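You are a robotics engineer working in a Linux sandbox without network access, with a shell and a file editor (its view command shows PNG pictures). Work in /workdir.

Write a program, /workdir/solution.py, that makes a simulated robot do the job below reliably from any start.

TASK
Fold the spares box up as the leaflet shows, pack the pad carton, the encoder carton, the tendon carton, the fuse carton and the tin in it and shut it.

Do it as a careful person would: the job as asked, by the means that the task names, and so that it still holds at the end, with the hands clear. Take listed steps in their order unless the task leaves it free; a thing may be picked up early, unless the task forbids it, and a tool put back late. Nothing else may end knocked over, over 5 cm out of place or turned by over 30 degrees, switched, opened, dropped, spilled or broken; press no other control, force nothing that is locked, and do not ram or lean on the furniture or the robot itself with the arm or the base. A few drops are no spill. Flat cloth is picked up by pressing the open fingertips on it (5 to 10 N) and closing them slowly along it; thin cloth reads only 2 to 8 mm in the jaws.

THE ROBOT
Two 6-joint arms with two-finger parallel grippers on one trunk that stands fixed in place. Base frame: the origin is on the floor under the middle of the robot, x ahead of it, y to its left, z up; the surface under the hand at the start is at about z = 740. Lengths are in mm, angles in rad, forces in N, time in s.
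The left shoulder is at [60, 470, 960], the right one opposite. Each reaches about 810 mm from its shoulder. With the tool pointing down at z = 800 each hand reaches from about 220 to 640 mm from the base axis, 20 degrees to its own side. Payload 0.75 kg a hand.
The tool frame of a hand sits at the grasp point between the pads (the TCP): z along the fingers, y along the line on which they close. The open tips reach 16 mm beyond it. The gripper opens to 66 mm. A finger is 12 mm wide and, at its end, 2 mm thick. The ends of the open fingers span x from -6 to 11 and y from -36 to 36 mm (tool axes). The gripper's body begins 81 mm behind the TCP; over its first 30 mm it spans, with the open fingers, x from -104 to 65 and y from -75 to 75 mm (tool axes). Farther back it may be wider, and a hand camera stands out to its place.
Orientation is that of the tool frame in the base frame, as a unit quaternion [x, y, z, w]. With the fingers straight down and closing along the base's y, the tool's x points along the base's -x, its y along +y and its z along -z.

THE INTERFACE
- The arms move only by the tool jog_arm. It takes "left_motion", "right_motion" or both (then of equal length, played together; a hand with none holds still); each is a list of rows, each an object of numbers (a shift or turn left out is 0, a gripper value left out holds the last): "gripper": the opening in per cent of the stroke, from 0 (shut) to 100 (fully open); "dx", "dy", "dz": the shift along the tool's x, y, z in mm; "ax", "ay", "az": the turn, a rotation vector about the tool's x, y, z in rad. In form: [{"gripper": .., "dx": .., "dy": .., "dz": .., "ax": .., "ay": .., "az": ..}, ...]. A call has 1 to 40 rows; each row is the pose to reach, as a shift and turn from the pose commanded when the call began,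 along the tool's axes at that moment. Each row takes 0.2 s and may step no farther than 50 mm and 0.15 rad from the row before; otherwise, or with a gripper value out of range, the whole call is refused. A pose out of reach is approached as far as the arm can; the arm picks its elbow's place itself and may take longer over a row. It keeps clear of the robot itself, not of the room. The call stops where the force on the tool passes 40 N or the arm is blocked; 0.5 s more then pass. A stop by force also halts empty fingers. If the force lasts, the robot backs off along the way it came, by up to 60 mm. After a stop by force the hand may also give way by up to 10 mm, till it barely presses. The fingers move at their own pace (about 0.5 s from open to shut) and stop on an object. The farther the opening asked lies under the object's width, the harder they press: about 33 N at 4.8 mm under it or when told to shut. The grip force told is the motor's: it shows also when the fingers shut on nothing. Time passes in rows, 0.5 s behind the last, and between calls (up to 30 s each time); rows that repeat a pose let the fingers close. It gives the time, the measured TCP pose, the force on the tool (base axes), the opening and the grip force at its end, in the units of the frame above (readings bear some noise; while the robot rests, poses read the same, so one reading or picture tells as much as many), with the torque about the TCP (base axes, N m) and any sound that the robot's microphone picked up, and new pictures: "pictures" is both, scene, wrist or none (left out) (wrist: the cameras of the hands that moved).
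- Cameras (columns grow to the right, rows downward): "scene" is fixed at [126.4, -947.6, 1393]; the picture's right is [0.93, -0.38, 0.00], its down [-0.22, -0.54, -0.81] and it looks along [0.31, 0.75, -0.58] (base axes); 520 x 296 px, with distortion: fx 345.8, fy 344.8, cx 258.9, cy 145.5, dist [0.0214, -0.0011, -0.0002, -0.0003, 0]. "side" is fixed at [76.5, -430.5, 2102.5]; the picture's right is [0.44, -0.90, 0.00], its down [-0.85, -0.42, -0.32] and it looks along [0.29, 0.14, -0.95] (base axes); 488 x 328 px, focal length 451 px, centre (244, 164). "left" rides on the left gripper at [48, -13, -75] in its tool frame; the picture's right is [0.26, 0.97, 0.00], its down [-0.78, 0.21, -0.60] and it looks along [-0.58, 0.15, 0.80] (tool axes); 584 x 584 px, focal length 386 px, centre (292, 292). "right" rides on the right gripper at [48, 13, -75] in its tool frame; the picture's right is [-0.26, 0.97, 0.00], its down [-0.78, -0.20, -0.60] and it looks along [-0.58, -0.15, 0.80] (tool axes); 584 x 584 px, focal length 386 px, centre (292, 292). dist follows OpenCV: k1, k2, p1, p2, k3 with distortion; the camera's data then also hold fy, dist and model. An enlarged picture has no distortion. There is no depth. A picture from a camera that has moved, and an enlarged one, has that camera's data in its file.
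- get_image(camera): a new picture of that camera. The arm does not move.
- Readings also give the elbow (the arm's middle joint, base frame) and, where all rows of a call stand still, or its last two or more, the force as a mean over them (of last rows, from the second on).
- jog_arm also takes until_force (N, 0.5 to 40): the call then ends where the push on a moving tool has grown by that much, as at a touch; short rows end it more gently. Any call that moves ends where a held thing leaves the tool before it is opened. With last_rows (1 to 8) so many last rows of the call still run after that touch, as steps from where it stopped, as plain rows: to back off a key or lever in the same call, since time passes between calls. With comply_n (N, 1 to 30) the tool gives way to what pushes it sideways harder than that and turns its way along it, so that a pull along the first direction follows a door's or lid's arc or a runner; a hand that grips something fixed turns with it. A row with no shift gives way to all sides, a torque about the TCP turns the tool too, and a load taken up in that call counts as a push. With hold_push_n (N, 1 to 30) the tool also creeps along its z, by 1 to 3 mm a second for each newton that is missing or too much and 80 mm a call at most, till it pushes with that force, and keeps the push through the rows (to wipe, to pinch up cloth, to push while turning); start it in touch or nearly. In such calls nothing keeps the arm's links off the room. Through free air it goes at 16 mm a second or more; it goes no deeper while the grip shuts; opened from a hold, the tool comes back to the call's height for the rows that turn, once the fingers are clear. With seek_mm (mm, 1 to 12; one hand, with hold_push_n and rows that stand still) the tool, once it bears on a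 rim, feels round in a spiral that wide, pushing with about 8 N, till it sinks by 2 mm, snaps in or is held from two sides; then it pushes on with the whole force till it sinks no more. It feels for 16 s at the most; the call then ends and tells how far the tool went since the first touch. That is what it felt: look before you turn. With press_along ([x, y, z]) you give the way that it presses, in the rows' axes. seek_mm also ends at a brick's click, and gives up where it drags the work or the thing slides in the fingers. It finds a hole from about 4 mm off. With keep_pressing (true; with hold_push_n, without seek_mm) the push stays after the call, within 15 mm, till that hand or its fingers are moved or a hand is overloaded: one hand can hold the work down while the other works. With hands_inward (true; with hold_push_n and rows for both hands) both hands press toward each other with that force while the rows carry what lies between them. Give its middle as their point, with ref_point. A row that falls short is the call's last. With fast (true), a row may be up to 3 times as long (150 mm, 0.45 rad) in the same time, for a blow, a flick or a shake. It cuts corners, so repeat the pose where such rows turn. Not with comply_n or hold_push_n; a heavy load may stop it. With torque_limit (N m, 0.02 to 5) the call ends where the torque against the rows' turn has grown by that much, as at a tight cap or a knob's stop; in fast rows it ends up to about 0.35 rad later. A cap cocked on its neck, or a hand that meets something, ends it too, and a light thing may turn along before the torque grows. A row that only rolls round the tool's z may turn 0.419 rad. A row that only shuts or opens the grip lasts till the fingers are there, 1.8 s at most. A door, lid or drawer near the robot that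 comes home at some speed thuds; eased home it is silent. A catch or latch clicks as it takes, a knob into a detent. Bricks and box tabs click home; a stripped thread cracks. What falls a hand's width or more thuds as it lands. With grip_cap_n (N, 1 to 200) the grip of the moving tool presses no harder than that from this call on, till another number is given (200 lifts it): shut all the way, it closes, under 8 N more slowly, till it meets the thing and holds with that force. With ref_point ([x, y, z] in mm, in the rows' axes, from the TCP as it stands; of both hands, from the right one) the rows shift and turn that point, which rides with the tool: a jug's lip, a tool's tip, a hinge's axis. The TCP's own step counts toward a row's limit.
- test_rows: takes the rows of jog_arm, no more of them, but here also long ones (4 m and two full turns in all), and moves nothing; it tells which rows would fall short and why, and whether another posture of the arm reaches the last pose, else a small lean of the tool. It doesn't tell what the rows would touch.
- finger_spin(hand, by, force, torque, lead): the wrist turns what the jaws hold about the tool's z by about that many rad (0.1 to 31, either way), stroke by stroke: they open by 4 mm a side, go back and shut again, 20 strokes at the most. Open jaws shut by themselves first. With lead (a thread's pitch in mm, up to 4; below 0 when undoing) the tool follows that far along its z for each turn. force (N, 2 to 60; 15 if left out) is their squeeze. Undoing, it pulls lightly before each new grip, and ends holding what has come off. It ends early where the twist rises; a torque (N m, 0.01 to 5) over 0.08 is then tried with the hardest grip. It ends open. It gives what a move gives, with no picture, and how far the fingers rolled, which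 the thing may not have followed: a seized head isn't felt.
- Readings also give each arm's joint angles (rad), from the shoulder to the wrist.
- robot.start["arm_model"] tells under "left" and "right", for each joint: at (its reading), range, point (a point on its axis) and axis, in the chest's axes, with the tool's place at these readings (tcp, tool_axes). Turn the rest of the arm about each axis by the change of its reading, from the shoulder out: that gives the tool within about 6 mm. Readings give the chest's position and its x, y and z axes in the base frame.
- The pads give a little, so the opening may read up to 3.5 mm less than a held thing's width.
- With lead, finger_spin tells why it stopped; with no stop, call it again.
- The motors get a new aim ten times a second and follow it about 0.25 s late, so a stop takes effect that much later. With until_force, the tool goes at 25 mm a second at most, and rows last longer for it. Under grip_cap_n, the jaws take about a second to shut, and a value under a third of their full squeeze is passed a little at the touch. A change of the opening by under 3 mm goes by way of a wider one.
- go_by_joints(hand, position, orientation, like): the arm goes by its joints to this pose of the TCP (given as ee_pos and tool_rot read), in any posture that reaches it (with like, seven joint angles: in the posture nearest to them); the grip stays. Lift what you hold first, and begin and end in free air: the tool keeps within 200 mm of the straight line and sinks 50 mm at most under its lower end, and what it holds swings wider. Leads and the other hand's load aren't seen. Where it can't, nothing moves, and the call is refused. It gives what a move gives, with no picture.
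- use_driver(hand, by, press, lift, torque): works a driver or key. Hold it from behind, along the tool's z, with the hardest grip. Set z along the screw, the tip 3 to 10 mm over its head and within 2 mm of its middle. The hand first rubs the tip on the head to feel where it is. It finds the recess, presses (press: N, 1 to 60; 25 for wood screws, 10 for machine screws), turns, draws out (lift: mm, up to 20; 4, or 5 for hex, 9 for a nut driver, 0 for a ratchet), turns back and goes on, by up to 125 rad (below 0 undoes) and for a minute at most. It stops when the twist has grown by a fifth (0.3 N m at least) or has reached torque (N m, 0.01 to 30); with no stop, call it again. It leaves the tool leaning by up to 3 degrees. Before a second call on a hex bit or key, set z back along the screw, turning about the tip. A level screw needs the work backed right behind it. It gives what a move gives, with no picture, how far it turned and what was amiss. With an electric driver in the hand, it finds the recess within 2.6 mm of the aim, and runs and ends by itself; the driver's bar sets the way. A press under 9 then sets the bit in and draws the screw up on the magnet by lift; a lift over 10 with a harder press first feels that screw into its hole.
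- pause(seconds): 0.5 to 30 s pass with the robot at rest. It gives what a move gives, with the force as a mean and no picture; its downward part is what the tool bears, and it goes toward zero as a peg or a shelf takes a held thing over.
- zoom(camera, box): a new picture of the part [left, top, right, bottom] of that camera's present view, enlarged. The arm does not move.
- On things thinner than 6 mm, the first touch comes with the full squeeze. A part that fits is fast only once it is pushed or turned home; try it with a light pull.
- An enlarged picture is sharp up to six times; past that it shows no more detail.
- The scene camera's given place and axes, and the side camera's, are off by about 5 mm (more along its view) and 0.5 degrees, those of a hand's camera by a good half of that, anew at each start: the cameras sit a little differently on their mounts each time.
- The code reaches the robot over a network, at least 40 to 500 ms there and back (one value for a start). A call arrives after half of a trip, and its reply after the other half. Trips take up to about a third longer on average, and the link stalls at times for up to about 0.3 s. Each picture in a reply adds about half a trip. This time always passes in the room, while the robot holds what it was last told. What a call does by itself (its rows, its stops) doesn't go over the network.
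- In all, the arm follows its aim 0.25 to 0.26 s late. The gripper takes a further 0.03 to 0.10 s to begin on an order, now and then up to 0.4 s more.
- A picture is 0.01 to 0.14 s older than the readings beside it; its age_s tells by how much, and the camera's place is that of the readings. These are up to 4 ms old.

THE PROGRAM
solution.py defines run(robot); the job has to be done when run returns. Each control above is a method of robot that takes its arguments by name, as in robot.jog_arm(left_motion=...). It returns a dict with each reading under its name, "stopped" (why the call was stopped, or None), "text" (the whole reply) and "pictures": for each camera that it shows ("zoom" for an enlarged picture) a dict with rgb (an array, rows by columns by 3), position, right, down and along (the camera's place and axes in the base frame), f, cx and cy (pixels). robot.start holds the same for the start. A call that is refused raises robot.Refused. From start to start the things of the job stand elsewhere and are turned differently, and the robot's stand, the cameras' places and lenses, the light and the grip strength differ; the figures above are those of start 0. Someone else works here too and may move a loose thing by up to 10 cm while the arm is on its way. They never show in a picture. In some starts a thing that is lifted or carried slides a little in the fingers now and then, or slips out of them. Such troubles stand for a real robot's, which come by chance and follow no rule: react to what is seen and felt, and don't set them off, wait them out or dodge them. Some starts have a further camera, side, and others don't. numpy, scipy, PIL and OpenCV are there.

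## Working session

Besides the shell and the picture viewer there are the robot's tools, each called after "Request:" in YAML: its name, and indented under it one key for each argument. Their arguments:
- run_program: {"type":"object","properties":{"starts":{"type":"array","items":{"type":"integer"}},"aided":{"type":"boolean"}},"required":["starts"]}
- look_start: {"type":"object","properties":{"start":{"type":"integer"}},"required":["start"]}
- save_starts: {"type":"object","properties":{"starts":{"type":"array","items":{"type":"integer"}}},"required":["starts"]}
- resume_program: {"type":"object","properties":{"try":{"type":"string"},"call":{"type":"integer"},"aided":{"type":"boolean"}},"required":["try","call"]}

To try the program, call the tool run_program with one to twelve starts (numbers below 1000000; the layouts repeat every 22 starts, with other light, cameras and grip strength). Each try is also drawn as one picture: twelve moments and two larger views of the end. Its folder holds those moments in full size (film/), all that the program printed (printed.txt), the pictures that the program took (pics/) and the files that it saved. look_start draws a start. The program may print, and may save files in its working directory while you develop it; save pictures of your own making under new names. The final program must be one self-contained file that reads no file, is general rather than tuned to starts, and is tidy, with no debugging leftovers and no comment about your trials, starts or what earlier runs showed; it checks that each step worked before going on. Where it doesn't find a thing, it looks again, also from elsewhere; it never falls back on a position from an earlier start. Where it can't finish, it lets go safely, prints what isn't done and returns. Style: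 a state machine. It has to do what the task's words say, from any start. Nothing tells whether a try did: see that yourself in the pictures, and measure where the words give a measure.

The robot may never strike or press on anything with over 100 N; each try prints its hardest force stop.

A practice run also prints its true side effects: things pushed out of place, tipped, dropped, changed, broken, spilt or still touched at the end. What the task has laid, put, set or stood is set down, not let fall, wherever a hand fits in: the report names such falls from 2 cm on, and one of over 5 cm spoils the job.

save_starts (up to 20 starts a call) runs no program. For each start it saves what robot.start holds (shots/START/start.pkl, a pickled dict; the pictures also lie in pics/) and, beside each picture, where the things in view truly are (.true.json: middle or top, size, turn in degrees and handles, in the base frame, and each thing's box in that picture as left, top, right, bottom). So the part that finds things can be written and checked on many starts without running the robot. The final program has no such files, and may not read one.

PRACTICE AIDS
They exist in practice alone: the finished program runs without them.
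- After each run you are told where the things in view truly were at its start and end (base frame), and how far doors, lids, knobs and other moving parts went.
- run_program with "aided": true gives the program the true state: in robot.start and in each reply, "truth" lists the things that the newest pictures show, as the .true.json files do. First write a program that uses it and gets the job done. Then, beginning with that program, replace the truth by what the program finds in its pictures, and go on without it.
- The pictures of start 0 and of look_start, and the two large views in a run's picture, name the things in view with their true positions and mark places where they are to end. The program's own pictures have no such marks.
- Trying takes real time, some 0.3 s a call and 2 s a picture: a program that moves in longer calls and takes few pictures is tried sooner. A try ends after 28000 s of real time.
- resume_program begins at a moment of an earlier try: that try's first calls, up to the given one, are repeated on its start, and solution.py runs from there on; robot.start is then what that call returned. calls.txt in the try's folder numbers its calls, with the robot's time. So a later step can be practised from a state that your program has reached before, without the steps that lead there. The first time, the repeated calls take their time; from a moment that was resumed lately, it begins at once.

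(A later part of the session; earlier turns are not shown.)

```bash
cd /workdir && cat src/e_table.py src/f_rig.py
```

```text
# ---------------------------------------------------------------- the table and the things to pack

class Item:
    """A thing to pack. Its frame lies under its middle, with x along its length."""

    def __init__(self, name, size, slot, colour):
        self.name, self.size, self.slot, self.colour = name, vec(*size), vec(*slot), colour
        self.round = name == "tin"
        self.radius = size[0] / 2 if self.round else np.hypot(*size[:2]) / 2
        self.place = None               # (x, y, yaw), once it is found
        self.base = 0.0                 # the height of what it lies on
        self.refuted = []               # places where it seemed to be but was not
        self.packed = False
        if self.round:
            outline = [(cosd(a) / 2, sind(a) / 2) for a in range(0, 360, 30)]
        else:
            outline = list(itertools.product((-0.5, 0, 0.5), repeat=2))
        self.top = np.array([(x, y, 1.0) for x, y in outline]) * self.size

    def points(self, place=None):
        """Points of its top and bottom."""
        place = self.place if place is None else place
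        return carry(on_table(place, self.base), np.vstack([self.top, self.top * (1, 1, 0)]))

    def find(self, views, centre, reach, step, allowed=None):
        """Looks for it within reach of the centre; gives its place and how well that matches (1 at best)."""
        evidence = [(view, self.colour(view) * 1.0 - (view.bare | view.card)) for view in views]
        matcher = Matcher(evidence, centre, self.radius + 45, reach, step)
        barred = 0 if allowed is None else np.where(allowed(matcher.places), 0, 1e9)
        trials = []
        for yaw in (0,) if self.round else np.arange(0, np.pi, step / 50):
            solid = self.points((*centre, yaw))[:len(self.top) if self.round else None]
            score, place = matcher.best(matcher.scores([solid], rim=int(np.ceil(5 / step))) - barred)
            trials.append((score, *place, yaw))
        place = vec(*max(trials)[1:])
        top = carry(on_table(place, self.base), self.top * (0.8, 0.8, 1))
        return place, max(np.mean(view.sample(self.colour(view) * 1.0, view.project(top), 0)) for view in views)


def make_items():
    """Each with its length, width and height, its place (x, y, yaw) in the box, and its colour."""
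    return [
        Item("pad carton", (62, 40, 19), (-33, -40, np.pi / 2), lambda v: (v.red > 0.35) & (v.yellow < 0.4)),
        Item("encoder carton", (48, 42, 20), (28, -50, np.pi / 2), lambda v: (v.red < -0.2) & (v.yellow < -0.33)),
        Item("tendon carton", (55, 36, 18), (-33, 33, np.pi / 2),
             lambda v: (v.red < -0.2) & (v.yellow > -0.2) & (v.yellow < 0.35)),
        Item("fuse carton", (50, 28, 18), (28, 43, 0), lambda v: (v.yellow > 0.4) & (v.red > 0.03)),
        Item("tin", (43, 43, 18), (28, 1, 0), lambda v: v.white),
    ]


class Table:
    """A map of the table top, gathered from pictures."""

    STEP = 5
    GRID = level_grid((475, -100), (325, 550), STEP)

    def __init__(self):
        self.seen_bare, self.seen_white, self.covered = np.zeros((3, *self.GRID.shape[:2]), np.uint8)
        self.bare = self.seen_bare > 0
        self.front, self.end = 150.0, 450.0                     # x of its near edge, y of its left end
        self.foot = np.full(self.GRID.shape[1], 600.0)          # x of the leaflet's foot, for each y

    def note(self, view, box):
        for seen, mask in ((self.seen_bare, view.bare), (self.seen_white, view.white)):
            seen |= cv2.morphologyEx((view.plan(mask, self.GRID) > 0.7).astype(np.uint8), cv2.MORPH_OPEN, kernel(3))
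        self.covered = self.footprint([box])
        _, parts = cv2.connectedComponents(self.seen_bare | cv2.dilate(self.covered, kernel(7)))
        self.bare = (self.seen_bare > 0) & (parts == np.median(parts[self.covered > 0]))
        x, y = self.GRID[..., 0], self.GRID[..., 1]
        self.front = np.percentile(np.where(self.bare, x, 400).min(axis=0)[np.abs(y[0] + 150) < 300], 10)
        self.end = np.percentile(np.where(self.bare, y, 0).max(axis=1)[np.abs(x[:, 0] - 430) < 170], 80)
        sheet = cv2.morphologyEx(self.seen_white & ~self.bare & (x > 560) & (y < self.end), cv2.MORPH_CLOSE, kernel(3))
        _, parts, sizes, _ = cv2.connectedComponentsWithStats(sheet)
        self.foot = np.where((sheet > 0) & (sizes[parts, cv2.CC_STAT_AREA] > 150), x, 900).min(axis=0)

    def cells(self, points):
        """The rows and columns of the map that points lie in."""
        index = np.rint((np.asarray(points)[..., :2] - self.GRID[0, 0, :2]) / self.STEP).astype(int)
        return tuple(np.moveaxis(np.clip(index, 0, np.subtract(self.GRID.shape[:2], 1)), -1, 0))

    def paint(self, solids):
        mask = np.zeros(self.GRID.shape[:2], np.uint8)
        for points in solids:
            cv2.fillConvexPoly(mask, cv2.convexHull(np.column_stack(self.cells(points)[::-1]).astype(np.int32)), 1)
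        return mask

    def footprint(self, boxes):
        """The cells that the flat blank covers in any of these poses."""
        return self.paint([carry(box, panel[3]) for box in boxes for panel in PANELS.values()])

    def holds(self, points, margin=0.0):
        """Whether points lie over the table, in front of the leaflet."""
        x, y = points[..., 0], points[..., 1]
        return (x > self.front + margin) & (y < self.end - margin) & (x < self.foot[self.cells(points)[1]] - margin)

    def leaflet(self):
        """Points on the leaflet, which leans away from the robot."""
        feet = np.column_stack([self.foot, self.GRID[0, :, 1], np.full(len(self.foot), TABLE)])[::4]
        return np.vstack([feet[feet[:, 0] < 790] + (0.4 * z, 0, z) for z in range(0, 270, 22)])

    def room(self, taken):
        """Each cell's distance from the taken cells and from what is not known as table."""
        known = cv2.morphologyEx(self.bare | self.covered, cv2.MORPH_CLOSE, kernel(15))
        return distance_transform_edt((known > taken) & self.holds(self.GRID)) * self.STEP
# ---------------------------------------------------------------- hands and eyes together

BODY = np.array([[(-30, -75, -135), (30, 75, -97)], [(-108, -25, -140), (0, 25, -97)],
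                 [(20, -35, -130), (70, 35, -80)], [(-40, -40, -260), (40, 40, -135)]], float)
DETOURS = sorted(itertools.product((0, 0.25, 0.5), (0, 0.05, 0.1, 0.2, 0.35)), key=lambda d: d[0] + d[1])
WANTED = np.r_[[1, 1, 0.005], [0.025] * 14, [0.001] * 12, [0.5, 0.5, 0.5, 0.001, 0.001, 0.001] * 3]
MISMATCH = 1500.0               # mm² of a picture that may disagree with the box's model


def hand_blocks(opening, load=None):
    """Opposite corners of blocks that bound a hand, in its own frame: the body's first, then the rest."""
    blocks = list(BODY)
    for near, far in ((0, 8), (8, 20), (20, 34), (34, 52), (52, 97)):
        half, thickness = min(6 + 0.18 * (near + far), 33), min(2 + 0.225 * (near + far), 30)
        blocks += [[(-half, y, -far), (half, y + thickness, -near)] for y in (opening / 2, -opening / 2 - thickness)]
    return np.array(blocks + ([] if load is None else [[load.min(axis=0), load.max(axis=0)]]))


def block_points(blocks, count):
    """A lattice of points in each block, `count` along each edge."""
    shares = np.array(list(itertools.product(np.linspace(0, 1, count), repeat=3)))
    return (blocks[:, :1] + shares * np.diff(blocks, axis=1)).reshape(-1, 3)


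def gap(hand, blocks, obstacles):
    """The distance between a hand's blocks and the nearest of the obstacles' points, up to 60."""
    local = (obstacles - hand[:3, 3]) @ hand[:3, :3]
    local = local[np.all((local > blocks[:, 0].min(axis=0) - 60) & (local < blocks[:, 1].max(axis=0) + 60), axis=1)]
    outside = np.maximum(blocks[:, 0] - local[:, None], local[:, None] - blocks[:, 1])
    return (np.linalg.norm(np.maximum(outside, 0), axis=2) + np.minimum(outside.max(axis=2), 0)).min(initial=60)


def clearance(hand, blocks, obstacles):
    """The same, with the table as a further obstacle."""
    return min(gap(hand, blocks, obstacles), carry(hand, block_points(blocks, 2))[:, 2].min() - TABLE)


def cramp(room, wanted=15):
    """The cost of having less room than wanted."""
    return (max(wanted - room, 0) / 5) ** 2


class Rig(Hands):
    """The hands with their cameras, and what these have told of the table and the things on it."""

    def __init__(self, robot):
        super().__init__(robot)
        self.tracker, self.table, self.items = Tracker(), Table(), make_items()
        self.random = np.random.default_rng(0)
        self.table_tones = {name: np.zeros((0, 3)) for name in ("left", "right", "scene")}
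        self.cameras = {arm.name: View(robot.start["pictures"][arm.name], arm) for arm in (self.left, self.right)}

    def other(self, arm):
        return self.left if arm is self.right else self.right

    def angle(self, crease):
        return self.tracker.angles[crease]

    # ---- travel

    def obstacles(self, arm, but=None, planning=False):
        """Points of all that stands up from the table, and of the other hand unless that can make way."""
        other = self.other(arm)
        points = [self.tracker.placed(*SURFACE), self.table.leaflet()]
        points += [item.points() for item in self.items if item.place is not None and item is not but]
        if other.busy or not planning:
            points.append(carry(other.pose, block_points(hand_blocks(other.width), 4)))
        points = np.vstack(points)
        return points[points[:, 2] > TABLE + 7]

    def fly(self, arm, there, opening=None, margin=18.0):
        """Sweeps by the joints to a pose, on the least detour that keeps clear of everything."""
        opening = arm.opening if opening is None else opening
        start, end = arm.goal, arm.solve(there)
        blocks, obstacles = hand_blocks(max(opening, arm.width), arm.load), self.obstacles(arm)
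        routes = []
        for swing, rise in DETOURS:
            detour = vec(-swing, -rise, 0, 0, 0, 0)
            corners = [start, start + detour, end + detour, end] if detour.any() else [start, end]
            path = [q for a, b in zip(corners, corners[1:]) for q in arm.sweep(a, b)]
            hands = [arm.fk(start)] + [arm.fk(a + (b - a) * k) for a, b in zip([start] + path, path) for k in (0.5, 1)]
            room = np.array([clearance(hand, blocks, obstacles) for hand in hands])
            way = np.cumsum([0] + [np.dot(apart(a, b), (1, 60)) for a, b in zip(hands, hands[1:])])
            wanted = np.minimum(margin, np.minimum(room[0] + 0.15 * way, room[-1] + 0.15 * (way[-1] - way)) - 2)
            if np.all(np.array(path) - arm.zero > arm.limits[:, 0]):
                routes.append(((room - wanted).min(), path))
                if routes[-1][0] >= 0:
                    break
        spare, path = max(routes, key=lambda route: route[0])
        if spare < 3 - margin:
            raise Trouble(f"the {arm.name} hand has no free way")
        self.play(arm, [(q, opening, np.zeros(6)) for q in path])

    def rest(self, arm, **options):
        """Takes a hand to where it waits, high up on its own side."""
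        there = hand_pose((330, 400 * np.sign(arm.shoulder[1]), 960), -Z, Y)
        if apart(there, arm.aimed)[0] > 20:
            self.fly(arm, there, **options)

    def make_way(self, arm):
        if not self.other(arm).busy:
            self.rest(self.other(arm))

    # ---- looking

    def view(self, arm=None, picture=None):
        """A new picture from a hand's camera or the scene's; the first ones teach the table's colour."""
        camera = arm.name if arm else "scene"
        view = View(picture or self.call("get_image", camera=camera)["pictures"][camera], arm)
        self.tracker.aim(view)
        if len(self.table_tones[camera]) < 3000:
            samples = view.tones_at(Table.GRID, cv2.erode(self.table.bare * np.uint8(1), kernel(5)) > 0) if arm else []
            if len(samples) < 100:
                samples = view.tones_at(level_grid((435, -100), (185, 300), 6))
            self.table_tones[camera] = np.vstack([self.table_tones[camera], samples])
        if not len(self.table_tones[camera]):
            raise Trouble(f"the {camera} camera shows no table")
        view.balance(self.table_tones[camera])
        return view

    def fit(self, views, search=True):
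        """Corrects the tracker by the views; tells whether they then agree with it."""
        self.tracker.fit(views, search)
        for arm in (self.left, self.right):
            zero = self.tracker.x[Tracker.ZERO[arm.name]].copy()
            arm.goal, arm.zero = arm.goal + zero - arm.zero, zero
        return all(self.tracker.mismatch(view) < MISMATCH for view in views if view.arm)

    def look(self, arm):
        """Corrects the tracker by a picture from where the hand is."""
        view, before = self.view(arm), copy.deepcopy(self.tracker.__dict__)
        if not self.fit([view]):
            self.tracker.__dict__ = before
            raise Trouble("the box does not look as it should")
        return view

    def viewpoints(self, arm, targets, count, distances=(180, 320)):
        """Joint vectors, well clear of everything, from which the hand's camera looks at some of the targets."""
        blocks, obstacles, found = hand_blocks(STROKE), self.obstacles(arm), []
        for _ in range(6000):
            along = unit(vec(*self.random.uniform(-0.9, 0.9, 2), -1))
            hand = hand_pose((0, 0, 0), along, rot(Z * self.random.uniform(-np.pi, np.pi)) @ Y)
            camera = hand @ self.cameras[arm.name].mount
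            sight = camera[:3, :3] @ unit(vec(0, -0.25, 1))
            hand[:3, 3] = self.random.choice(targets) - sight * self.random.uniform(*distances) - camera[:3, 3]
            q = arm.ik(hand, margin=0.2) if sight[2] < -0.55 and carry(hand, block_points(BODY, 2))[:, 0].min() > 170 else None
            if q is not None and abs(q[3]) < 1.2 and abs(q[5]) < 2.5 and clearance(hand, blocks, obstacles) > 45:
                found.append(q)
                if len(found) == count:
                    break
        return sorted(found, key=lambda q: len(arm.sweep(arm.goal, q)))

    def vantage(self, arm, candidates, toll):
        """Goes to that candidate from which a picture tells most, less a toll for each row of the way."""
        model, known, costs = copy.copy(self.cameras[arm.name]), np.linalg.inv(self.tracker.cov), []
        for q in candidates:
            model.motors = q - arm.zero
            left = np.linalg.inv(known + self.tracker.promise(model))[:len(WANTED), :len(WANTED)]
            costs.append(np.linalg.slogdet(np.eye(len(WANTED)) + left / np.outer(WANTED, WANTED))[1]
                         + toll * len(arm.sweep(arm.goal, q)))
        if not costs:
            raise Trouble(f"the {arm.name} hand finds no place to look from")
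        q = candidates.pop(np.argmin(costs))
        if q is not arm.goal:
            self.fly(arm, arm.fk(q), margin=25)

    def doubtful(self):
        """Points of the panels whose creases are least known."""
        doubt = self.tracker.spread[Tracker.ANGLES]
        flat, _, panels = EDGES
        chosen = CARRIES[doubt > 0.5 * doubt.max()].any(axis=0)[panels]
        return self.tracker.placed(flat[chosen], panels[chosen])

    def inspect(self, arm):
        """Looks at the box from such places that its place and its creases become known."""
        for _ in range(3):
            self.vantage(arm, [arm.goal] + self.viewpoints(arm, self.doubtful(), 90)[:24], 0.2)
            self.look(arm)
            if np.all(self.tracker.spread[Tracker.BOX] < 2.2 * WANTED[Tracker.BOX]):
                break

    def approach(self, arm, hover, opening):
        """Goes to hover(), a pose that depends on where the box is, and looks from there."""
        for _ in range(3):
            there = hover()
            self.fly(arm, there, opening)
            self.tracker.loosen(3)
            self.look(arm)
            if apart(there, hover())[0] < 8:
                return
        raise Trouble("the box keeps moving")

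    def calibrate(self):
        """Finds the flat blank, and by it the joints' zeros and the cameras' mounts; gives the views."""
        views = [self.view(picture=self.robot.start["pictures"]["scene"])] if self.left.told is None else []
        for arm in (self.right, self.left):
            self.rest(arm, margin=60)
        views.append(self.view())
        tracker = self.tracker
        tracker.__init__()
        tracker.reset(tracker.PLACE, (400, -150, 0), (110, 130, 1.2))
        tracker.search(views)
        tracker.reset(tracker.PLACE, tracker.place, (10, 10, 0.05))
        self.fit(views, search=False)
        self.table.__init__()
        for view in views:
            self.table.note(view, tracker.box)
        for arm in (self.right, self.left):
            candidates = self.viewpoints(arm, tracker.placed(*SURFACE), 60, (200, 330))
            for _ in range(6):
                self.vantage(arm, candidates, 0.05)
                views.append(self.view(arm))
                self.fit(views[-1:], search=False)
            self.rest(arm)
        self.table.__init__()
        for view in views:
            tracker.aim(view)
            self.table.note(view, tracker.box)
        if sum(tracker.mismatch(view) > MISMATCH for view in views if view.arm) > 1:
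            raise Trouble("the pictures of the blank disagree")
        tracker.fix_rig()
        return views

    def survey(self):
        """Finds the box anew, wherever it has got to, from the scene's camera and both hands'."""
        tracker = self.tracker
        for doubt in (1, 2, 3):
            before = copy.deepcopy(tracker.__dict__)
            tracker.loosen(25 * doubt, 6 * doubt)
            views = [self.view()]
            tracker.search(views)
            for arm in (self.right, self.left):
                self.make_way(arm)
                self.vantage(arm, self.viewpoints(arm, tracker.placed(*SURFACE), 30, (300, 400)), 0.05)
                views.append(self.view(arm))
            if self.fit(views) or doubt == 3:
                return
            tracker.__dict__ = before
```

```bash
cd /workdir && cat src/g_moves.py
```

```text
# ---------------------------------------------------------------- working the card

ROLLS = (0.0, np.pi)
HINGE = vec(-85.5, 52.3)        # (y, z) of the lid's crease when the back wall stands


class Stance:
    """How a hand stands across a crease of the blank: where along it, and which way round.

    Places are (y, z) in the crease's frame: outward from the crease, and up from the table.
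    """

    def __init__(self, tracker, crease, arm, station, roll):
        self.tracker, self.crease, self.arm, self.station, self.roll = tracker, crease, arm, station, roll

    @property
    def frame(self):
        return self.tracker.box @ crease_frame(self.crease, self.station)

    def point(self, y, z):
        return carry(self.frame, (0, y, z))

    def way(self, y, z):
        return self.frame[:3, :3] @ (0, y, z)

    def pose(self, y, z, lean=0.0, offset=0.0):
        """The hand leaning inward by `lean`, its middle `offset` outward of (y, z) along the jaws' line."""
        hand = hand_pose((0, y, z), vec(0, sind(lean), -cosd(lean)), Y)
        return self.frame @ shifted(hand, hand[:3, 1] * offset) @ turn(Z, self.roll)

    def holding(self, reach, **angles):
        """The hand shut on the panel, its tips `reach` from the crease, when the creases are at these angles."""
        _, point, way, _ = PANELS[self.crease]
        hand = hand_pose(point + way * reach + np.abs(HINGES[self.crease]) * self.station, -way, -Z)
        return folded(angles, self.tracker.box)[self.crease] @ hand @ turn(Z, self.roll)


def on_panel(name, reach, below=0.0, **angles):
    """(y, z) in the box frame of a point on the outer face of a panel on the box's middle line."""
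    _, point, way, _ = PANELS[name]
    return carry(folded(angles)[name], point + way * reach - Z * (CARD / 2 + below))[1:]


def direction(degrees):
    return vec(cosd(degrees), sind(degrees))


def slope(way):
    return np.degrees(np.arctan2(way[1], way[0]))


class Folding(Rig):
    """The moves that fold the blank. Each tells the tracker what it should have brought about."""

    def easiest(self, plans):
        """Of (choice, arm, poses, extra cost), the choice whose poses come most easily and with most room."""
        obstacles = {arm: self.obstacles(arm, planning=True) for arm in (self.left, self.right)}
        best, least = None, np.inf
        for choice, arm, poses, cost in plans:
            cost += arm.strain(poses)
            if cost < least:
                cost += cramp(min(gap(hand, BODY, obstacles[arm]) for hand in poses))
                best, least = (choice, cost) if cost < least else (best, least)
        if best is None:
            raise Trouble("no hand can reach the work")
        return best

    def stances(self, crease, arms=None):
        """The ways to stand across a crease, each with the cost of being off its middle."""
        middle, spread = {"side": (0, 36), "wing": (-235, 20)}.get(crease[0], (0, 0))
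        for arm in arms or (self.right, self.left):
            for off, roll in itertools.product(sorted({0, -spread, -spread / 2, spread / 2, spread}, key=abs), ROLLS):
                yield Stance(self.tracker, crease, arm, middle + off, roll), abs(off) / 18

    def stance(self, crease, plan, arms=None):
        """The stance in which the poses plan(stance) come most easily."""
        stance = self.easiest((each, each.arm, plan(each), cost) for each, cost in self.stances(crease, arms))
        self.make_way(stance.arm)
        return stance

    def expect(self, crease, top, spread=6.0):
        """A crease that is held at an angle for some seconds springs back to a good half of it."""
        self.tracker.expect(crease, max(self.angle(crease), 0.57 * top), spread)

    # ---- holding the blank down

    def leaning(self, point, toward, lean, roll):
        """A hand at a point of the box frame, its body leaning `toward`, its jaws' line across that."""
        along = -Z * cosd(lean) - toward * sind(lean)
        return self.tracker.box @ hand_pose(vec(*point), along, np.cross(along, toward)) @ turn(Z, roll)

    def hold(self, arm, y, lean, force):
        """Pins the blank to the table with shut fingers, on its middle line."""
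        def at(lift, roll):
            return self.leaning((0, y, CARD + 5 * sind(lean) + lift), Y * np.sign(y), lean, roll)

        roll = self.easiest((roll, arm, [at(85, roll), at(0, roll)], 0) for roll in ROLLS)
        self.make_way(arm)
        self.fly(arm, at(85, roll), 0)
        self.move(arm, [at(10, roll)], speed=90)
        self.settle(arm, 2.5)
        arm.busy = True
        self.follow(arm, [(at(lift, roll), 0, -Z * force * share)
                          for lift, share in ((6, 0), (3, 0), (1, 0), (0, 0.3), (0, 0.7), (0, 1))])

    def unhold(self, arm):
        if arm.busy:
            here = arm.pose
            self.follow(arm, [(shifted(here, Z * lift), arm.opening, -Z * force) for lift, force in ((0, 3), (1, 0), (4, 0))])
            self.lift(arm, 80)
            arm.busy = False

    # ---- raising a panel

    def tip_up(self, crease, arms=None):
        """Pinches a nearly flat panel between a finger on its parent and one on the table, and tilts the hand."""
        width, angle = breadth(crease), max(self.angle(crease), 0)
        inset = 14 if width < 45 else 11
        span = min(STROKE, inset + width * cosd(angle) + 0.087 * width * sind(angle) + 4)
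        force, cap, first = (15, 12, -3.2) if angle < 4 else (11, 10, 0)
        stance, top = self.easiest(((s, top), s.arm, [s.pose(20, 78), s.pose(20, 2), s.pose(-inset, 4, top, 28)], cost + 44 - top)
                                   for s, cost in self.stances(crease, arms) for top in range(44, 27, -2))
        arm = stance.arm
        self.make_way(arm)

        def pinned(tilt, opening, lift=0.0, push=force, pull=0.0, told=None):
            hand = stance.pose(-inset, CARD + lift + 2 * max(0, sind(tilt)), tilt, opening / 2)
            return hand, opening if told is None else told, stance.way(-pull, -push), stance.point(-inset, CARD)

        self.approach(arm, lambda: pinned(0, span, 75)[0], span)
        self.tracker.expect(crease, max(angle + 3, 18), 9)
        self.move(arm, [pinned(first, span, 10)[0]])
        self.settle(arm)
        self.follow(arm, [pinned(first, span, lift, force * share)
                          for lift, share in ((6, 0), (3, 0), (1, 0), (0, 1 / 3), (0, 2 / 3))])
        self.follow(arm, [pinned(first, span - less, told=span - 9) for less in (2, 4, 4)], grip_cap_n=cap)
        inset = arm.width / 2 - (np.linalg.inv(stance.frame) @ arm.pose)[1, 3]
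        edges = (inset, 0) + width * direction(np.arange(150.0)).T
        height = max(0, width * sind(angle) - 2)
        spans = np.sqrt(np.maximum((edges ** 2).sum(axis=1) - height ** 2, 1))
        tilts = np.r_[first + np.cumsum([0.5, 0.5, 0.7, 1, 1.5, 2]), np.arange(first + 9, top, 3), [top] * 12]
        openings = np.interp(np.r_[0, tilts], slope(edges.T) - slope((spans, height)), spans)
        openings = openings[1:] - openings[0] + arm.width
        self.follow(arm, [pinned(tilt, opening, 0, force * np.interp(tilt, [5, 30], [1, 0.4]), 2, openings[-1] - 6)
                          for tilt, opening in zip(tilts, openings)])
        held, wide = arm.width, min(STROKE, arm.width + (8 if angle < 20 else 25))
        self.follow(arm, [pinned(top, held, 0, force / 3, told=held + 4), pinned(top, held, 1, force / 6, told=held + 4),
                          pinned(top, held + 4, 3, 0), pinned(top, wide, 8, 0), pinned(0.8 * top, wide, 20, 0)])
        self.move(arm, [pinned(top / 2, STROKE, 55)[0], pinned(0, STROKE, 75)[0]], STROKE, grip_cap_n=200)
        self.tracker.loosen(5)
        return arm

    def clamp(self, stance):
        """Shuts the jaws on a partly raised panel, which stands up in them; gives the tips' reach from the crease."""
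        arm, width = stance.arm, breadth(stance.crease)

        def beside(z):
            return stance.pose(max(width * cosd(self.angle(stance.crease)), 0) + 7, z, 0, -STROKE / 2)

        self.approach(arm, lambda: beside(80), STROKE)
        start = min(self.angle(stance.crease), 85)
        depth = min(width * sind(start) - 2, 30)
        self.tracker.expect(stance.crease, max(start, 45), 20)
        self.move(arm, [beside(width * sind(start) - depth + 12)])
        self.settle(arm, 2.5)
        self.move(arm, [beside(width * sind(start) - depth + 2)], speed=30)
        steps = []
        for angle in np.r_[start, start, np.arange(start + 2, 50, 4), [a for a in (55, 62, 70, 80) if a > start], 90, 90, 90]:
            opening = max((depth * cosd(angle) + CARD) / sind(angle) - 0.087 * depth * (angle < 80), CARD)
            hand = stance.pose(width * cosd(angle) + CARD / 2, width * sind(angle) - depth + CARD, 0, -opening / 2)
            steps.append((hand, opening if angle < 80 else 0))
        self.follow(arm, steps, grip_cap_n=200)
        self.check_card(arm)
        return width - depth

    def check_card(self, arm):
        if arm.width > 5:
            self.grip(arm, 0)
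        if not 0.7 < arm.width < 5.5:
            raise Trouble(f"the {arm.name} hand has not got the card")

    def let_go(self, arm, opening=55):
        self.grip(arm, opening)
        self.lift(arm, 62)
        self.tracker.loosen(8)

    def stand(self, crease, most):
        """Takes a partly raised panel in the jaws and folds it over, to `most` degrees if the arm can."""
        def arc(stance, angles, reach=breadth(crease) - 16):
            return [stance.pose(reach * cosd(a), CARD / 2 + reach * sind(a), a - 90) for a in angles]

        stance, top = self.easiest(((s, top), s.arm, [s.pose(25, 80), s.pose(25, 4)] + arc(s, (90, top)), cost + (most - top) / 4)
                                   for s, cost in self.stances(crease) for top in range(most, 99, -10))
        self.make_way(stance.arm)
        reach = self.clamp(stance)
        self.move(stance.arm, arc(stance, np.linspace(90, top, 8), reach), spin=0.35, free=False)
        self.call("pause", seconds=3)
        self.move(stance.arm, arc(stance, np.linspace(top, 85, 8), reach), spin=0.5, free=False)
        self.let_go(stance.arm)
        self.tracker.expect(crease, 0.57 * top, 6)
        return stance.arm

    def overfold(self, crease, top):
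        """Pins the parent with one finger and pushes the raised panel far over with the other."""
        width, start, reach, force = breadth(crease), self.angle(crease), 23, 6
        inset = min(width - 5, 60 - width * cosd(start))

        def tilt_for(angle):
            return slope((inset, -2) + reach * direction(angle) + CARD / 2 * direction(angle - 90))

        def opening_for(angle, tilt):
            along, jaws, up = direction(angle), direction(tilt), direction(tilt + 90)
            root = (inset, -CARD / 2 - 2 * sind(tilt)) + CARD / 2 * direction(angle - 90)
            edge = root + width * along
            touch = root + along * (np.clip(-(root @ up) / (along @ up), 0, width) if along @ up > 0.05 else width)
            return max(edge @ jaws - 0.087 * max(0, edge @ up), touch @ jaws)

        def pinned(tilt, opening, lift=0.0, push=force, bear=0.0):
            hand = stance.pose(-inset, CARD + lift + 2 * sind(tilt), tilt, opening / 2)
            return hand, opening, -Z * (push + bear), stance.point(opening * cosd(tilt) * bear / (force + bear) - inset, CARD)

        first = max([0] + [tilt for tilt in np.arange(0, tilt_for(100)) if opening_for(start, tilt) < 60])
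        angles = np.linspace(start, top, 14)
        tilts = [first + (tilt_for(angle) - first) * min(1, i / 9) for i, angle in enumerate(angles)]
        stance = self.stance(crease, lambda s: [s.pose(-inset, 82, first, 33)] + [s.pose(-inset, 3, t, 20) for t in tilts[::3]])
        arm = stance.arm
        self.approach(arm, lambda: pinned(first, STROKE, 80)[0], STROKE)
        self.expect(crease, top)
        self.move(arm, [pinned(first, STROKE, 55)[0], pinned(first, STROKE, 10)[0]], speed=70)
        self.settle(arm, 2.5)
        landing = [pinned(first, STROKE, lift, force * share) for lift, share in ((6, 0), (3, 0), (1, 0), (0, 0.5), (0, 1))]
        there = [pinned(tilt, opening_for(a, tilt), bear=max(0, -5 * cosd(a))) for a, tilt in zip(angles, tilts)]
        back = [pinned(tilt, opening_for(a, tilt) + 1) for a, tilt in zip(angles[::-2], tilts[::-2])]
        self.follow(arm, landing + [pinned(first, 62.5)] + there + there[-1:] * 15)
        self.follow(arm, back + landing[::-1])
        self.move(arm, [pinned(first, STROKE, 80)[0]])
        self.tracker.loosen(10)
        return arm

    def slide(self, place):
        """Draws the blank toward a place, by one of its raised sides."""
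        def drawn(hand, share):
            return blend(hand, on_table(place) @ np.linalg.inv(self.tracker.box) @ hand, share)

        stance, share = self.easiest(
            ((s, share), s.arm, [s.pose(20, 80)] + [drawn(s.pose(0, 22), k * share) for k in (0, 0.5, 1)], cost + 12 * (1 - share))
            for side in SIDES if self.angle(side) > 40 for s, cost in self.stances(side) for share in (1, 0.6, 0.3))
        arm, angle = stance.arm, self.angle(stance.crease)
        self.make_way(arm)
        self.clamp(stance)
        hand = arm.aimed
        box = drawn(hand, share) @ np.linalg.inv(hand) @ self.tracker.box
        self.tracker.loosen(apart(box, self.tracker.box)[0] / 2)
        self.move(arm, [drawn(hand, share)], speed=70, spin=0.25, free=False)
        self.settle(arm, 3)
        self.tracker.reset(Tracker.PLACE, (*box[:2, 3], np.arctan2(box[1, 0], box[0, 0])), (8, 8, 0.05))
        self.let_go(arm)
        self.tracker.expect(stance.crease, max(angle, 50), 4)
        return arm

    # ---- the ears and the front wall

    def fold_ear(self, arm, ear):
        """Takes an ear from above and turns it far in, round its upright crease."""
        _, side, end = ear
        top, start = 150, max(self.angle(ear), 0)

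        def at(angle, z, out, pitch, roll):
            hand = hand_pose(((81.4 + out) * side, 127.2 * end, z), vec(0, end * sind(pitch), -cosd(pitch)), X)
            hinge = turn(Z, np.radians(angle) * side * end, vec(81.4 * side, 83.2 * end, 0))
            return self.tracker.box @ hinge @ hand @ turn(Z, roll)

        way = self.easiest((way, arm, [at(start, 85, 0, *way)] + [at(a, 32, 0, *way) for a in np.linspace(start, top, 5)],
                            abs(way[0] - 5) / 8) for way in itertools.product((5, -5, 12, -12, 20, -20), ROLLS))
        splay = 42 * cosd(self.angle(("side", side))) * cosd(start)
        self.approach(arm, lambda: at(start, 85, splay, *way), 45)
        self.tracker.expect(ear, max(start, 45), 30)
        self.move(arm, [at(start, 32, splay, *way)], speed=70)
        self.follow(arm, [(at(start, 32, splay * share, *way), opening)
                          for share, opening in ((1, 30), (0.7, 15), (0.3, 0), (0, 0), (0, 0))])
        self.check_card(arm)
        self.move(arm, [at(a, 32.5, 0, *way) for a in np.linspace(start, top, 15)], speed=50, free=False)
        self.call("pause", seconds=3)
        self.move(arm, [at(a, 32, 0, *way) for a in np.linspace(top, 90, 5)], speed=50, free=False)
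        self.let_go(arm, 25)
        self.tracker.expect(ear, 0.565 * top, 5)
        self.tracker.expect(("side", side), self.angle(("side", side)), 2)

    def lift_front(self):
        """Takes the tipped-up inner wall in the jaws, creases it, and draws the front wall upright by it."""
        arm, width, lean = self.left, breadth("inner"), 25
        stance = self.stance("inner", lambda s: [s.pose(50, 78, -lean), s.pose(40, 2, -lean), s.holding(34, inner=80),
                                                 s.holding(34, front=45, inner=40), s.holding(34, front=86, inner=5)], [arm])

        def depth():
            return min(24, (width * sind(self.angle("inner")) + 0.25) / cosd(lean))

        def opening_for(angle):
            return deep * np.tan(np.radians(90 - lean - angle)) + CARD * sind(lean + angle)

        def under(angle, opening, out=0.0, lift=0.0):
            tip = (out, lift + CARD / 2) + width * direction(angle) - deep * direction(90 - lean) + CARD / 2 * direction(-lean)
            return stance.pose(*tip, -lean, -opening / 2)

        start, deep = min(self.angle("inner"), 60), depth()
        self.approach(arm, lambda: under(start, 40, 14, 75), 50)
        start, deep = min(self.angle("inner"), 60), depth()
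        wide, out = min(STROKE, opening_for(start) + 20), deep * sind(lean) + 6
        self.tracker.expect("inner", 33, 15)
        self.move(arm, [under(start, wide, out, 14)], wide)
        self.settle(arm, 2.5)
        self.move(arm, [under(start, wide, out, 3), under(start, wide, 2, 2)], speed=30)
        openings = np.linspace(wide, opening_for(start), 4)[1:]
        self.follow(arm, [(under(start, opening, 0, -0.5), opening) for opening in openings]
                    + [(under(start, openings[-1], 0, -0.5), 0)] * 2, grip_cap_n=10)
        self.follow(arm, [(under(a, opening_for(a)), 0) for a in np.r_[np.linspace(start, 90 - lean, 10)[1:], [90 - lean] * 3]],
                    grip_cap_n=200)
        self.check_card(arm)
        self.tracker.expect("front", 40, 12)
        self.move(arm, [stance.holding(width - deep, inner=a) for a in (72, 80)], spin=0.4, free=False)
        self.move(arm, [stance.holding(width - deep, front=86 * k, inner=80 - 75 * k)
                        for k in (0.05, 0.1, 0.2, 0.3, 0.45, 0.6, 0.8, 1)], speed=30, spin=0.3, free=False)
        self.call("pause", seconds=2)
        self.grip(arm, 40)
        self.move(arm, [shifted(arm.aimed, stance.way(35, 35))])
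        self.tracker.loosen(4)

    def roll_front(self):
        """Rolls the inner wall over and down between the left jaws; the right hand presses its tabs home."""
        arm, most = self.left, 46
        front, curl = self.angle("front"), self.angle("rim") + self.angle("inner")

        def straddle(stance, front, curl, push=0.0):
            rim = np.interp(front + curl, [225, 270], [8, 75])
            inner = on_panel("inner", 37, front=front, rim=rim, inner=curl - rim) - (86.6, 0)
            outer = vec(CARD / 2 + 21 * cosd(front) / sind(max(front, 10)), 22)
            lean = np.clip(-slope(outer - inner), 0, most)
            opening = (outer - inner) @ direction(-lean) if lean < most else (inner[1] - outer[1]) / sind(most)
            opening = min(STROKE, opening + np.interp(front + curl, [190, 228], [10, 0]))
            return stance.pose(*inner, -lean, opening / 2), opening, -Z * push

        def squeeze(stance, z, opening, pitch, told=None):
            hand = turn(stance.way(1, 0), np.radians(pitch), stance.point(0, z)) @ stance.pose(CARD / 2 - opening / 2, z)
            return hand, opening if told is None else told, -Z * 2

        def outside(stance):
            hand = straddle(stance, front - 14, curl - 10)[0]
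            return shifted(hand, Z * 25 - hand[:3, 2] * 30)

        stance = Stance(self.tracker, "front", arm, 0, 0)
        self.approach(arm, lambda: outside(stance), STROKE)
        front, curl = self.angle("front"), self.angle("rim") + self.angle("inner")
        for crease, angle, spread in (("front", 80, 15), ("rim", 40, 25), ("inner", 90, 25)):
            self.tracker.expect(crease, angle, spread)
        self.move(arm, [straddle(stance, front - 14, curl - 10)[0]], speed=70)
        self.follow(arm, [straddle(stance, a, curl) for a in np.linspace(front - 8, 80, 8)]
                    + [straddle(stance, 80, c, np.interp(c, [60, 100], [0, 3])) for c in np.arange(curl + 5, 131, 5)])
        self.unhold(self.right)
        self.follow(arm, [straddle(stance, a, c, 3) for a, c in zip(np.linspace(81, 86, 5), np.linspace(134, 150, 5))])
        self.follow(arm, [squeeze(stance, *step) for step in ((20, 29, 3), (17, 26, 6), (14, 24, 10), (12, 22, 14),
                                                              (11, 18, 17), (10, 14, 20))])
        self.follow(arm, [squeeze(stance, 9, 10, 20, 6)] * 4, grip_cap_n=12)
        arm.busy = True
        self.press_rim()
        self.follow(arm, [squeeze(stance, 10, opening, 20)[:2] for opening in (16, 24, 32, 40, 40)], grip_cap_n=200)
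        self.move(arm, [squeeze(stance, 80, 40, 0)[0]], speed=80)
        arm.busy = False
        self.tracker.loosen(8)

    def press_rim(self):
        arm, clicks = self.right, self.clicks

        def at(z, roll):
            return self.leaning((-58, 84, z), -X, 25, roll)

        roll = self.easiest((roll, arm, [at(100, roll), at(54, roll)], 0) for roll in (-np.pi / 2, np.pi / 2))
        self.fly(arm, shifted(at(107, roll), -20 * self.tracker.box[:3, 0]), 0)
        self.move(arm, [at(72, roll)], speed=60)
        self.settle(arm)
        self.follow(arm, [(at(z, roll), 0) for z in (65, 61, 59, 57)])
        for force in (5, 9, 13):
            if self.clicks < clicks + 2:
                self.follow(arm, [(at(54, roll), 0, -Z * force)] * 4)
        self.follow(arm, [(at(z, roll), 0) for z in (56, 60, 66)])
        self.move(arm, [shifted(at(110, roll), -25 * self.tracker.box[:3, 0])])
        self.rest(arm)
        if self.clicks >= clicks + 2:
            for crease, angle in (("front", 89.5), ("rim", 78), ("inner", 102)):
                self.tracker.expect(crease, angle, 2)
            for name in SIDES:
                self.tracker.expect(name, 88.7, 1)
                self.tracker.expect(("ear", name[1], 1), 89.6, 1)

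    # ---- the lid

    def elevation(self):
        """The angle at which the lid's far crease stands over the table, seen from the back wall's foot."""
        y, z = on_panel("lid", breadth("lid"), -CARD / 2, back=self.angle("back"), lid=self.angle("lid"))
        return slope((-86.7 - y, z - CARD / 2))

    def raise_back(self):
        """Creases the back wall by swinging the lid up on its flap; it sags again when let go."""
        left, right = self.left, self.right
        wall = self.stance("front", lambda s: [s.pose(-3.4, 90), s.pose(-3.4, 33)], [left])
        self.approach(left, lambda: wall.pose(-3.4, 90), 36)
        self.move(left, [wall.pose(-3.4, 35)])
        self.grip(left, 0)
        left.busy = True
        low, bend = self.elevation(), np.clip(self.angle("flap") + 5, 60, 75)
        up = [(back, bend - 0.3 * back) for back in np.linspace(low, 70, 8)]
        flap = self.stance("flap", lambda s: [s.holding(22, back=b, flap=f) for b, f in up[::3] + up[-1:]], [right])

        def before(distance):
            return flap.holding(22 + distance, back=low, flap=bend)

        self.approach(right, lambda: before(55), 30)
        self.tracker.expect("back", 22, 10)
        self.move(right, [before(0)], speed=70)
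        self.grip(right, 0)
        self.check_card(right)
        self.move(right, [flap.holding(22, back=b, flap=f) for b, f in up], speed=70, free=False)
        self.call("pause", seconds=2)
        self.move(right, [flap.holding(22, back=b, flap=f) for b, f in ((55, 52), (40, 58), (26, 60))], speed=70, free=False)
        self.grip(right, 50)
        self.move(right, [flap.holding(75, back=26, flap=60)])
        self.let_go(left, 36)
        left.busy = False
        self.tracker.expect("lid", 2, 3)
        self.tracker.expect("flap", 60, 4)

    def lift_lid(self):
        """Shovels the lid up and well over with the right hand, while the left keeps the box from sliding away."""
        left, right = self.left, self.right
        wall = self.stance("front", lambda s: [s.pose(25, 80, -40), s.pose(4, 40, -40)], [left])
        self.approach(left, lambda: wall.pose(25, 80, -40), 0)
        self.move(left, [wall.pose(15, 42, -40), wall.pose(4, 40, -40)], speed=50)
        left.busy = True

        def upper_finger(stance, point, lean, opening=STROKE):
            return stance.pose(-86.7 - point[0], point[1], -lean, opening / 2), opening

        def under(stance, back, below=0.0):
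            lean = np.interp(back, [15, 40], [42, 50])
            end = on_panel("lid", breadth("lid"), back=back)
            point = end + 20 * direction(lean - 90) - (11 + below) * direction(lean)
            return upper_finger(stance, point, lean, np.interp(back, [35, 70], [0, STROKE]))

        def behind(stance, lid, reach=55, below=0.0, back=90):
            return upper_finger(stance, on_panel("lid", reach, below, back=back, lid=lid), np.interp(lid, [30, 57], [50, 41]))[0]

        stance = self.stance("back", lambda s: [under(s, back)[0] for back in (self.elevation(), 55, 86)] + [behind(s, 57)], [right])
        self.approach(right, lambda: shifted(under(stance, self.elevation(), 12)[0], stance.way(35, 50)), 0)
        start = self.elevation()
        self.move(right, [under(stance, start, 12)[0]])
        self.tracker.expect("back", 50, 25)
        self.tracker.expect("lid", 20, 20)
        right.busy = True
        self.follow(right, [under(stance, back) for back in np.linspace(start, 86, 24)])
        self.move(right, [behind(stance, 0, 120, 4, 88), behind(stance, 0, 53, 2)], speed=60, free=False)
        self.move(right, [behind(stance, lid) for lid in (8, 16, 24, 32, 40, 46, 52, 57)], speed=30, free=False)
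        self.move(left, [wall.pose(45, 60, -40), wall.pose(55, 150, -40)])
        left.busy = False
        self.tracker.expect("back", 90, 1.5)
        self.tracker.expect("lid", 54, 5)
        self.tracker.loosen(6)

    def tuck_flap(self):
        """Pushes the flap toward the lid's hinge with shut fingers, and leads it down behind the front wall."""
        arm, lean, reach = self.left, -42, 19

        def touching(stance, lid, flap, off=0.0):
            y, z = on_panel("flap", reach, off + 1.5, back=90, lid=lid, flap=flap)
            return stance.pose(y - 86.6, z, lean)

        def pushing(lid, flap, force):
            point = on_panel("flap", reach, back=90, lid=lid, flap=flap)
            return touching(stance, lid, flap), 0, stance.way(*unit(HINGE - point)) * force

        def now():
            return self.angle("back") + self.angle("lid") - 90, self.angle("flap")

        stance = self.stance("front", lambda s: [touching(s, *now(), 35), touching(s, 62, 120), touching(s, 80, 120)], [arm])
        self.approach(arm, lambda: touching(stance, *now(), 35), 0)
        lid, flap = now()
        self.tracker.expect("lid", 75, 12)
        self.tracker.expect("flap", 85, 15)
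        self.move(arm, [touching(stance, lid, flap, 10)], speed=60)
        self.settle(arm)
        self.move(arm, [touching(stance, lid, flap), touching(stance, lid + 5, flap + 3)], speed=25, free=False)
        self.follow(arm, [pushing(lid + 6, a, np.interp(a, [flap, 110], [0.5, 3])) for a in np.linspace(flap + 6, 120, 14)])
        self.follow(arm, [pushing(a, 120, 3) for a in np.linspace(lid + 7, 80, 12)])
        self.move(arm, [shifted(arm.pose, stance.way(25, 6))], speed=25, free=False)
        self.move(arm, [stance.pose(35, 130, lean)])
        self.tracker.loosen(5)

    def press_lid(self):
        arm = self.left
        stance = self.stance("front", lambda s: [s.pose(-37, 115, -10), s.pose(-37, 53, -10)], [arm])
        self.fly(arm, stance.pose(-37, 115, -10), 0)
        self.move(arm, [stance.pose(-37, 58, -10)], speed=40, free=False)
        self.follow(arm, [(stance.pose(-37, 53.5, -10), 0, -Z * force) for force in (0, 1) + (2,) * 16])
        arm.busy = True
        self.tracker.expect("back", 88, 2)
        self.tracker.expect("lid", 92, 4)
        self.tracker.expect("flap", 90, 1)
        if self.right.busy:
            self.move(self.right, [shifted(self.right.aimed, stance.way(-d, d)) for d in (40, 95)])
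            self.right.busy = False
        self.unhold(arm)
        self.tracker.loosen(6)
```

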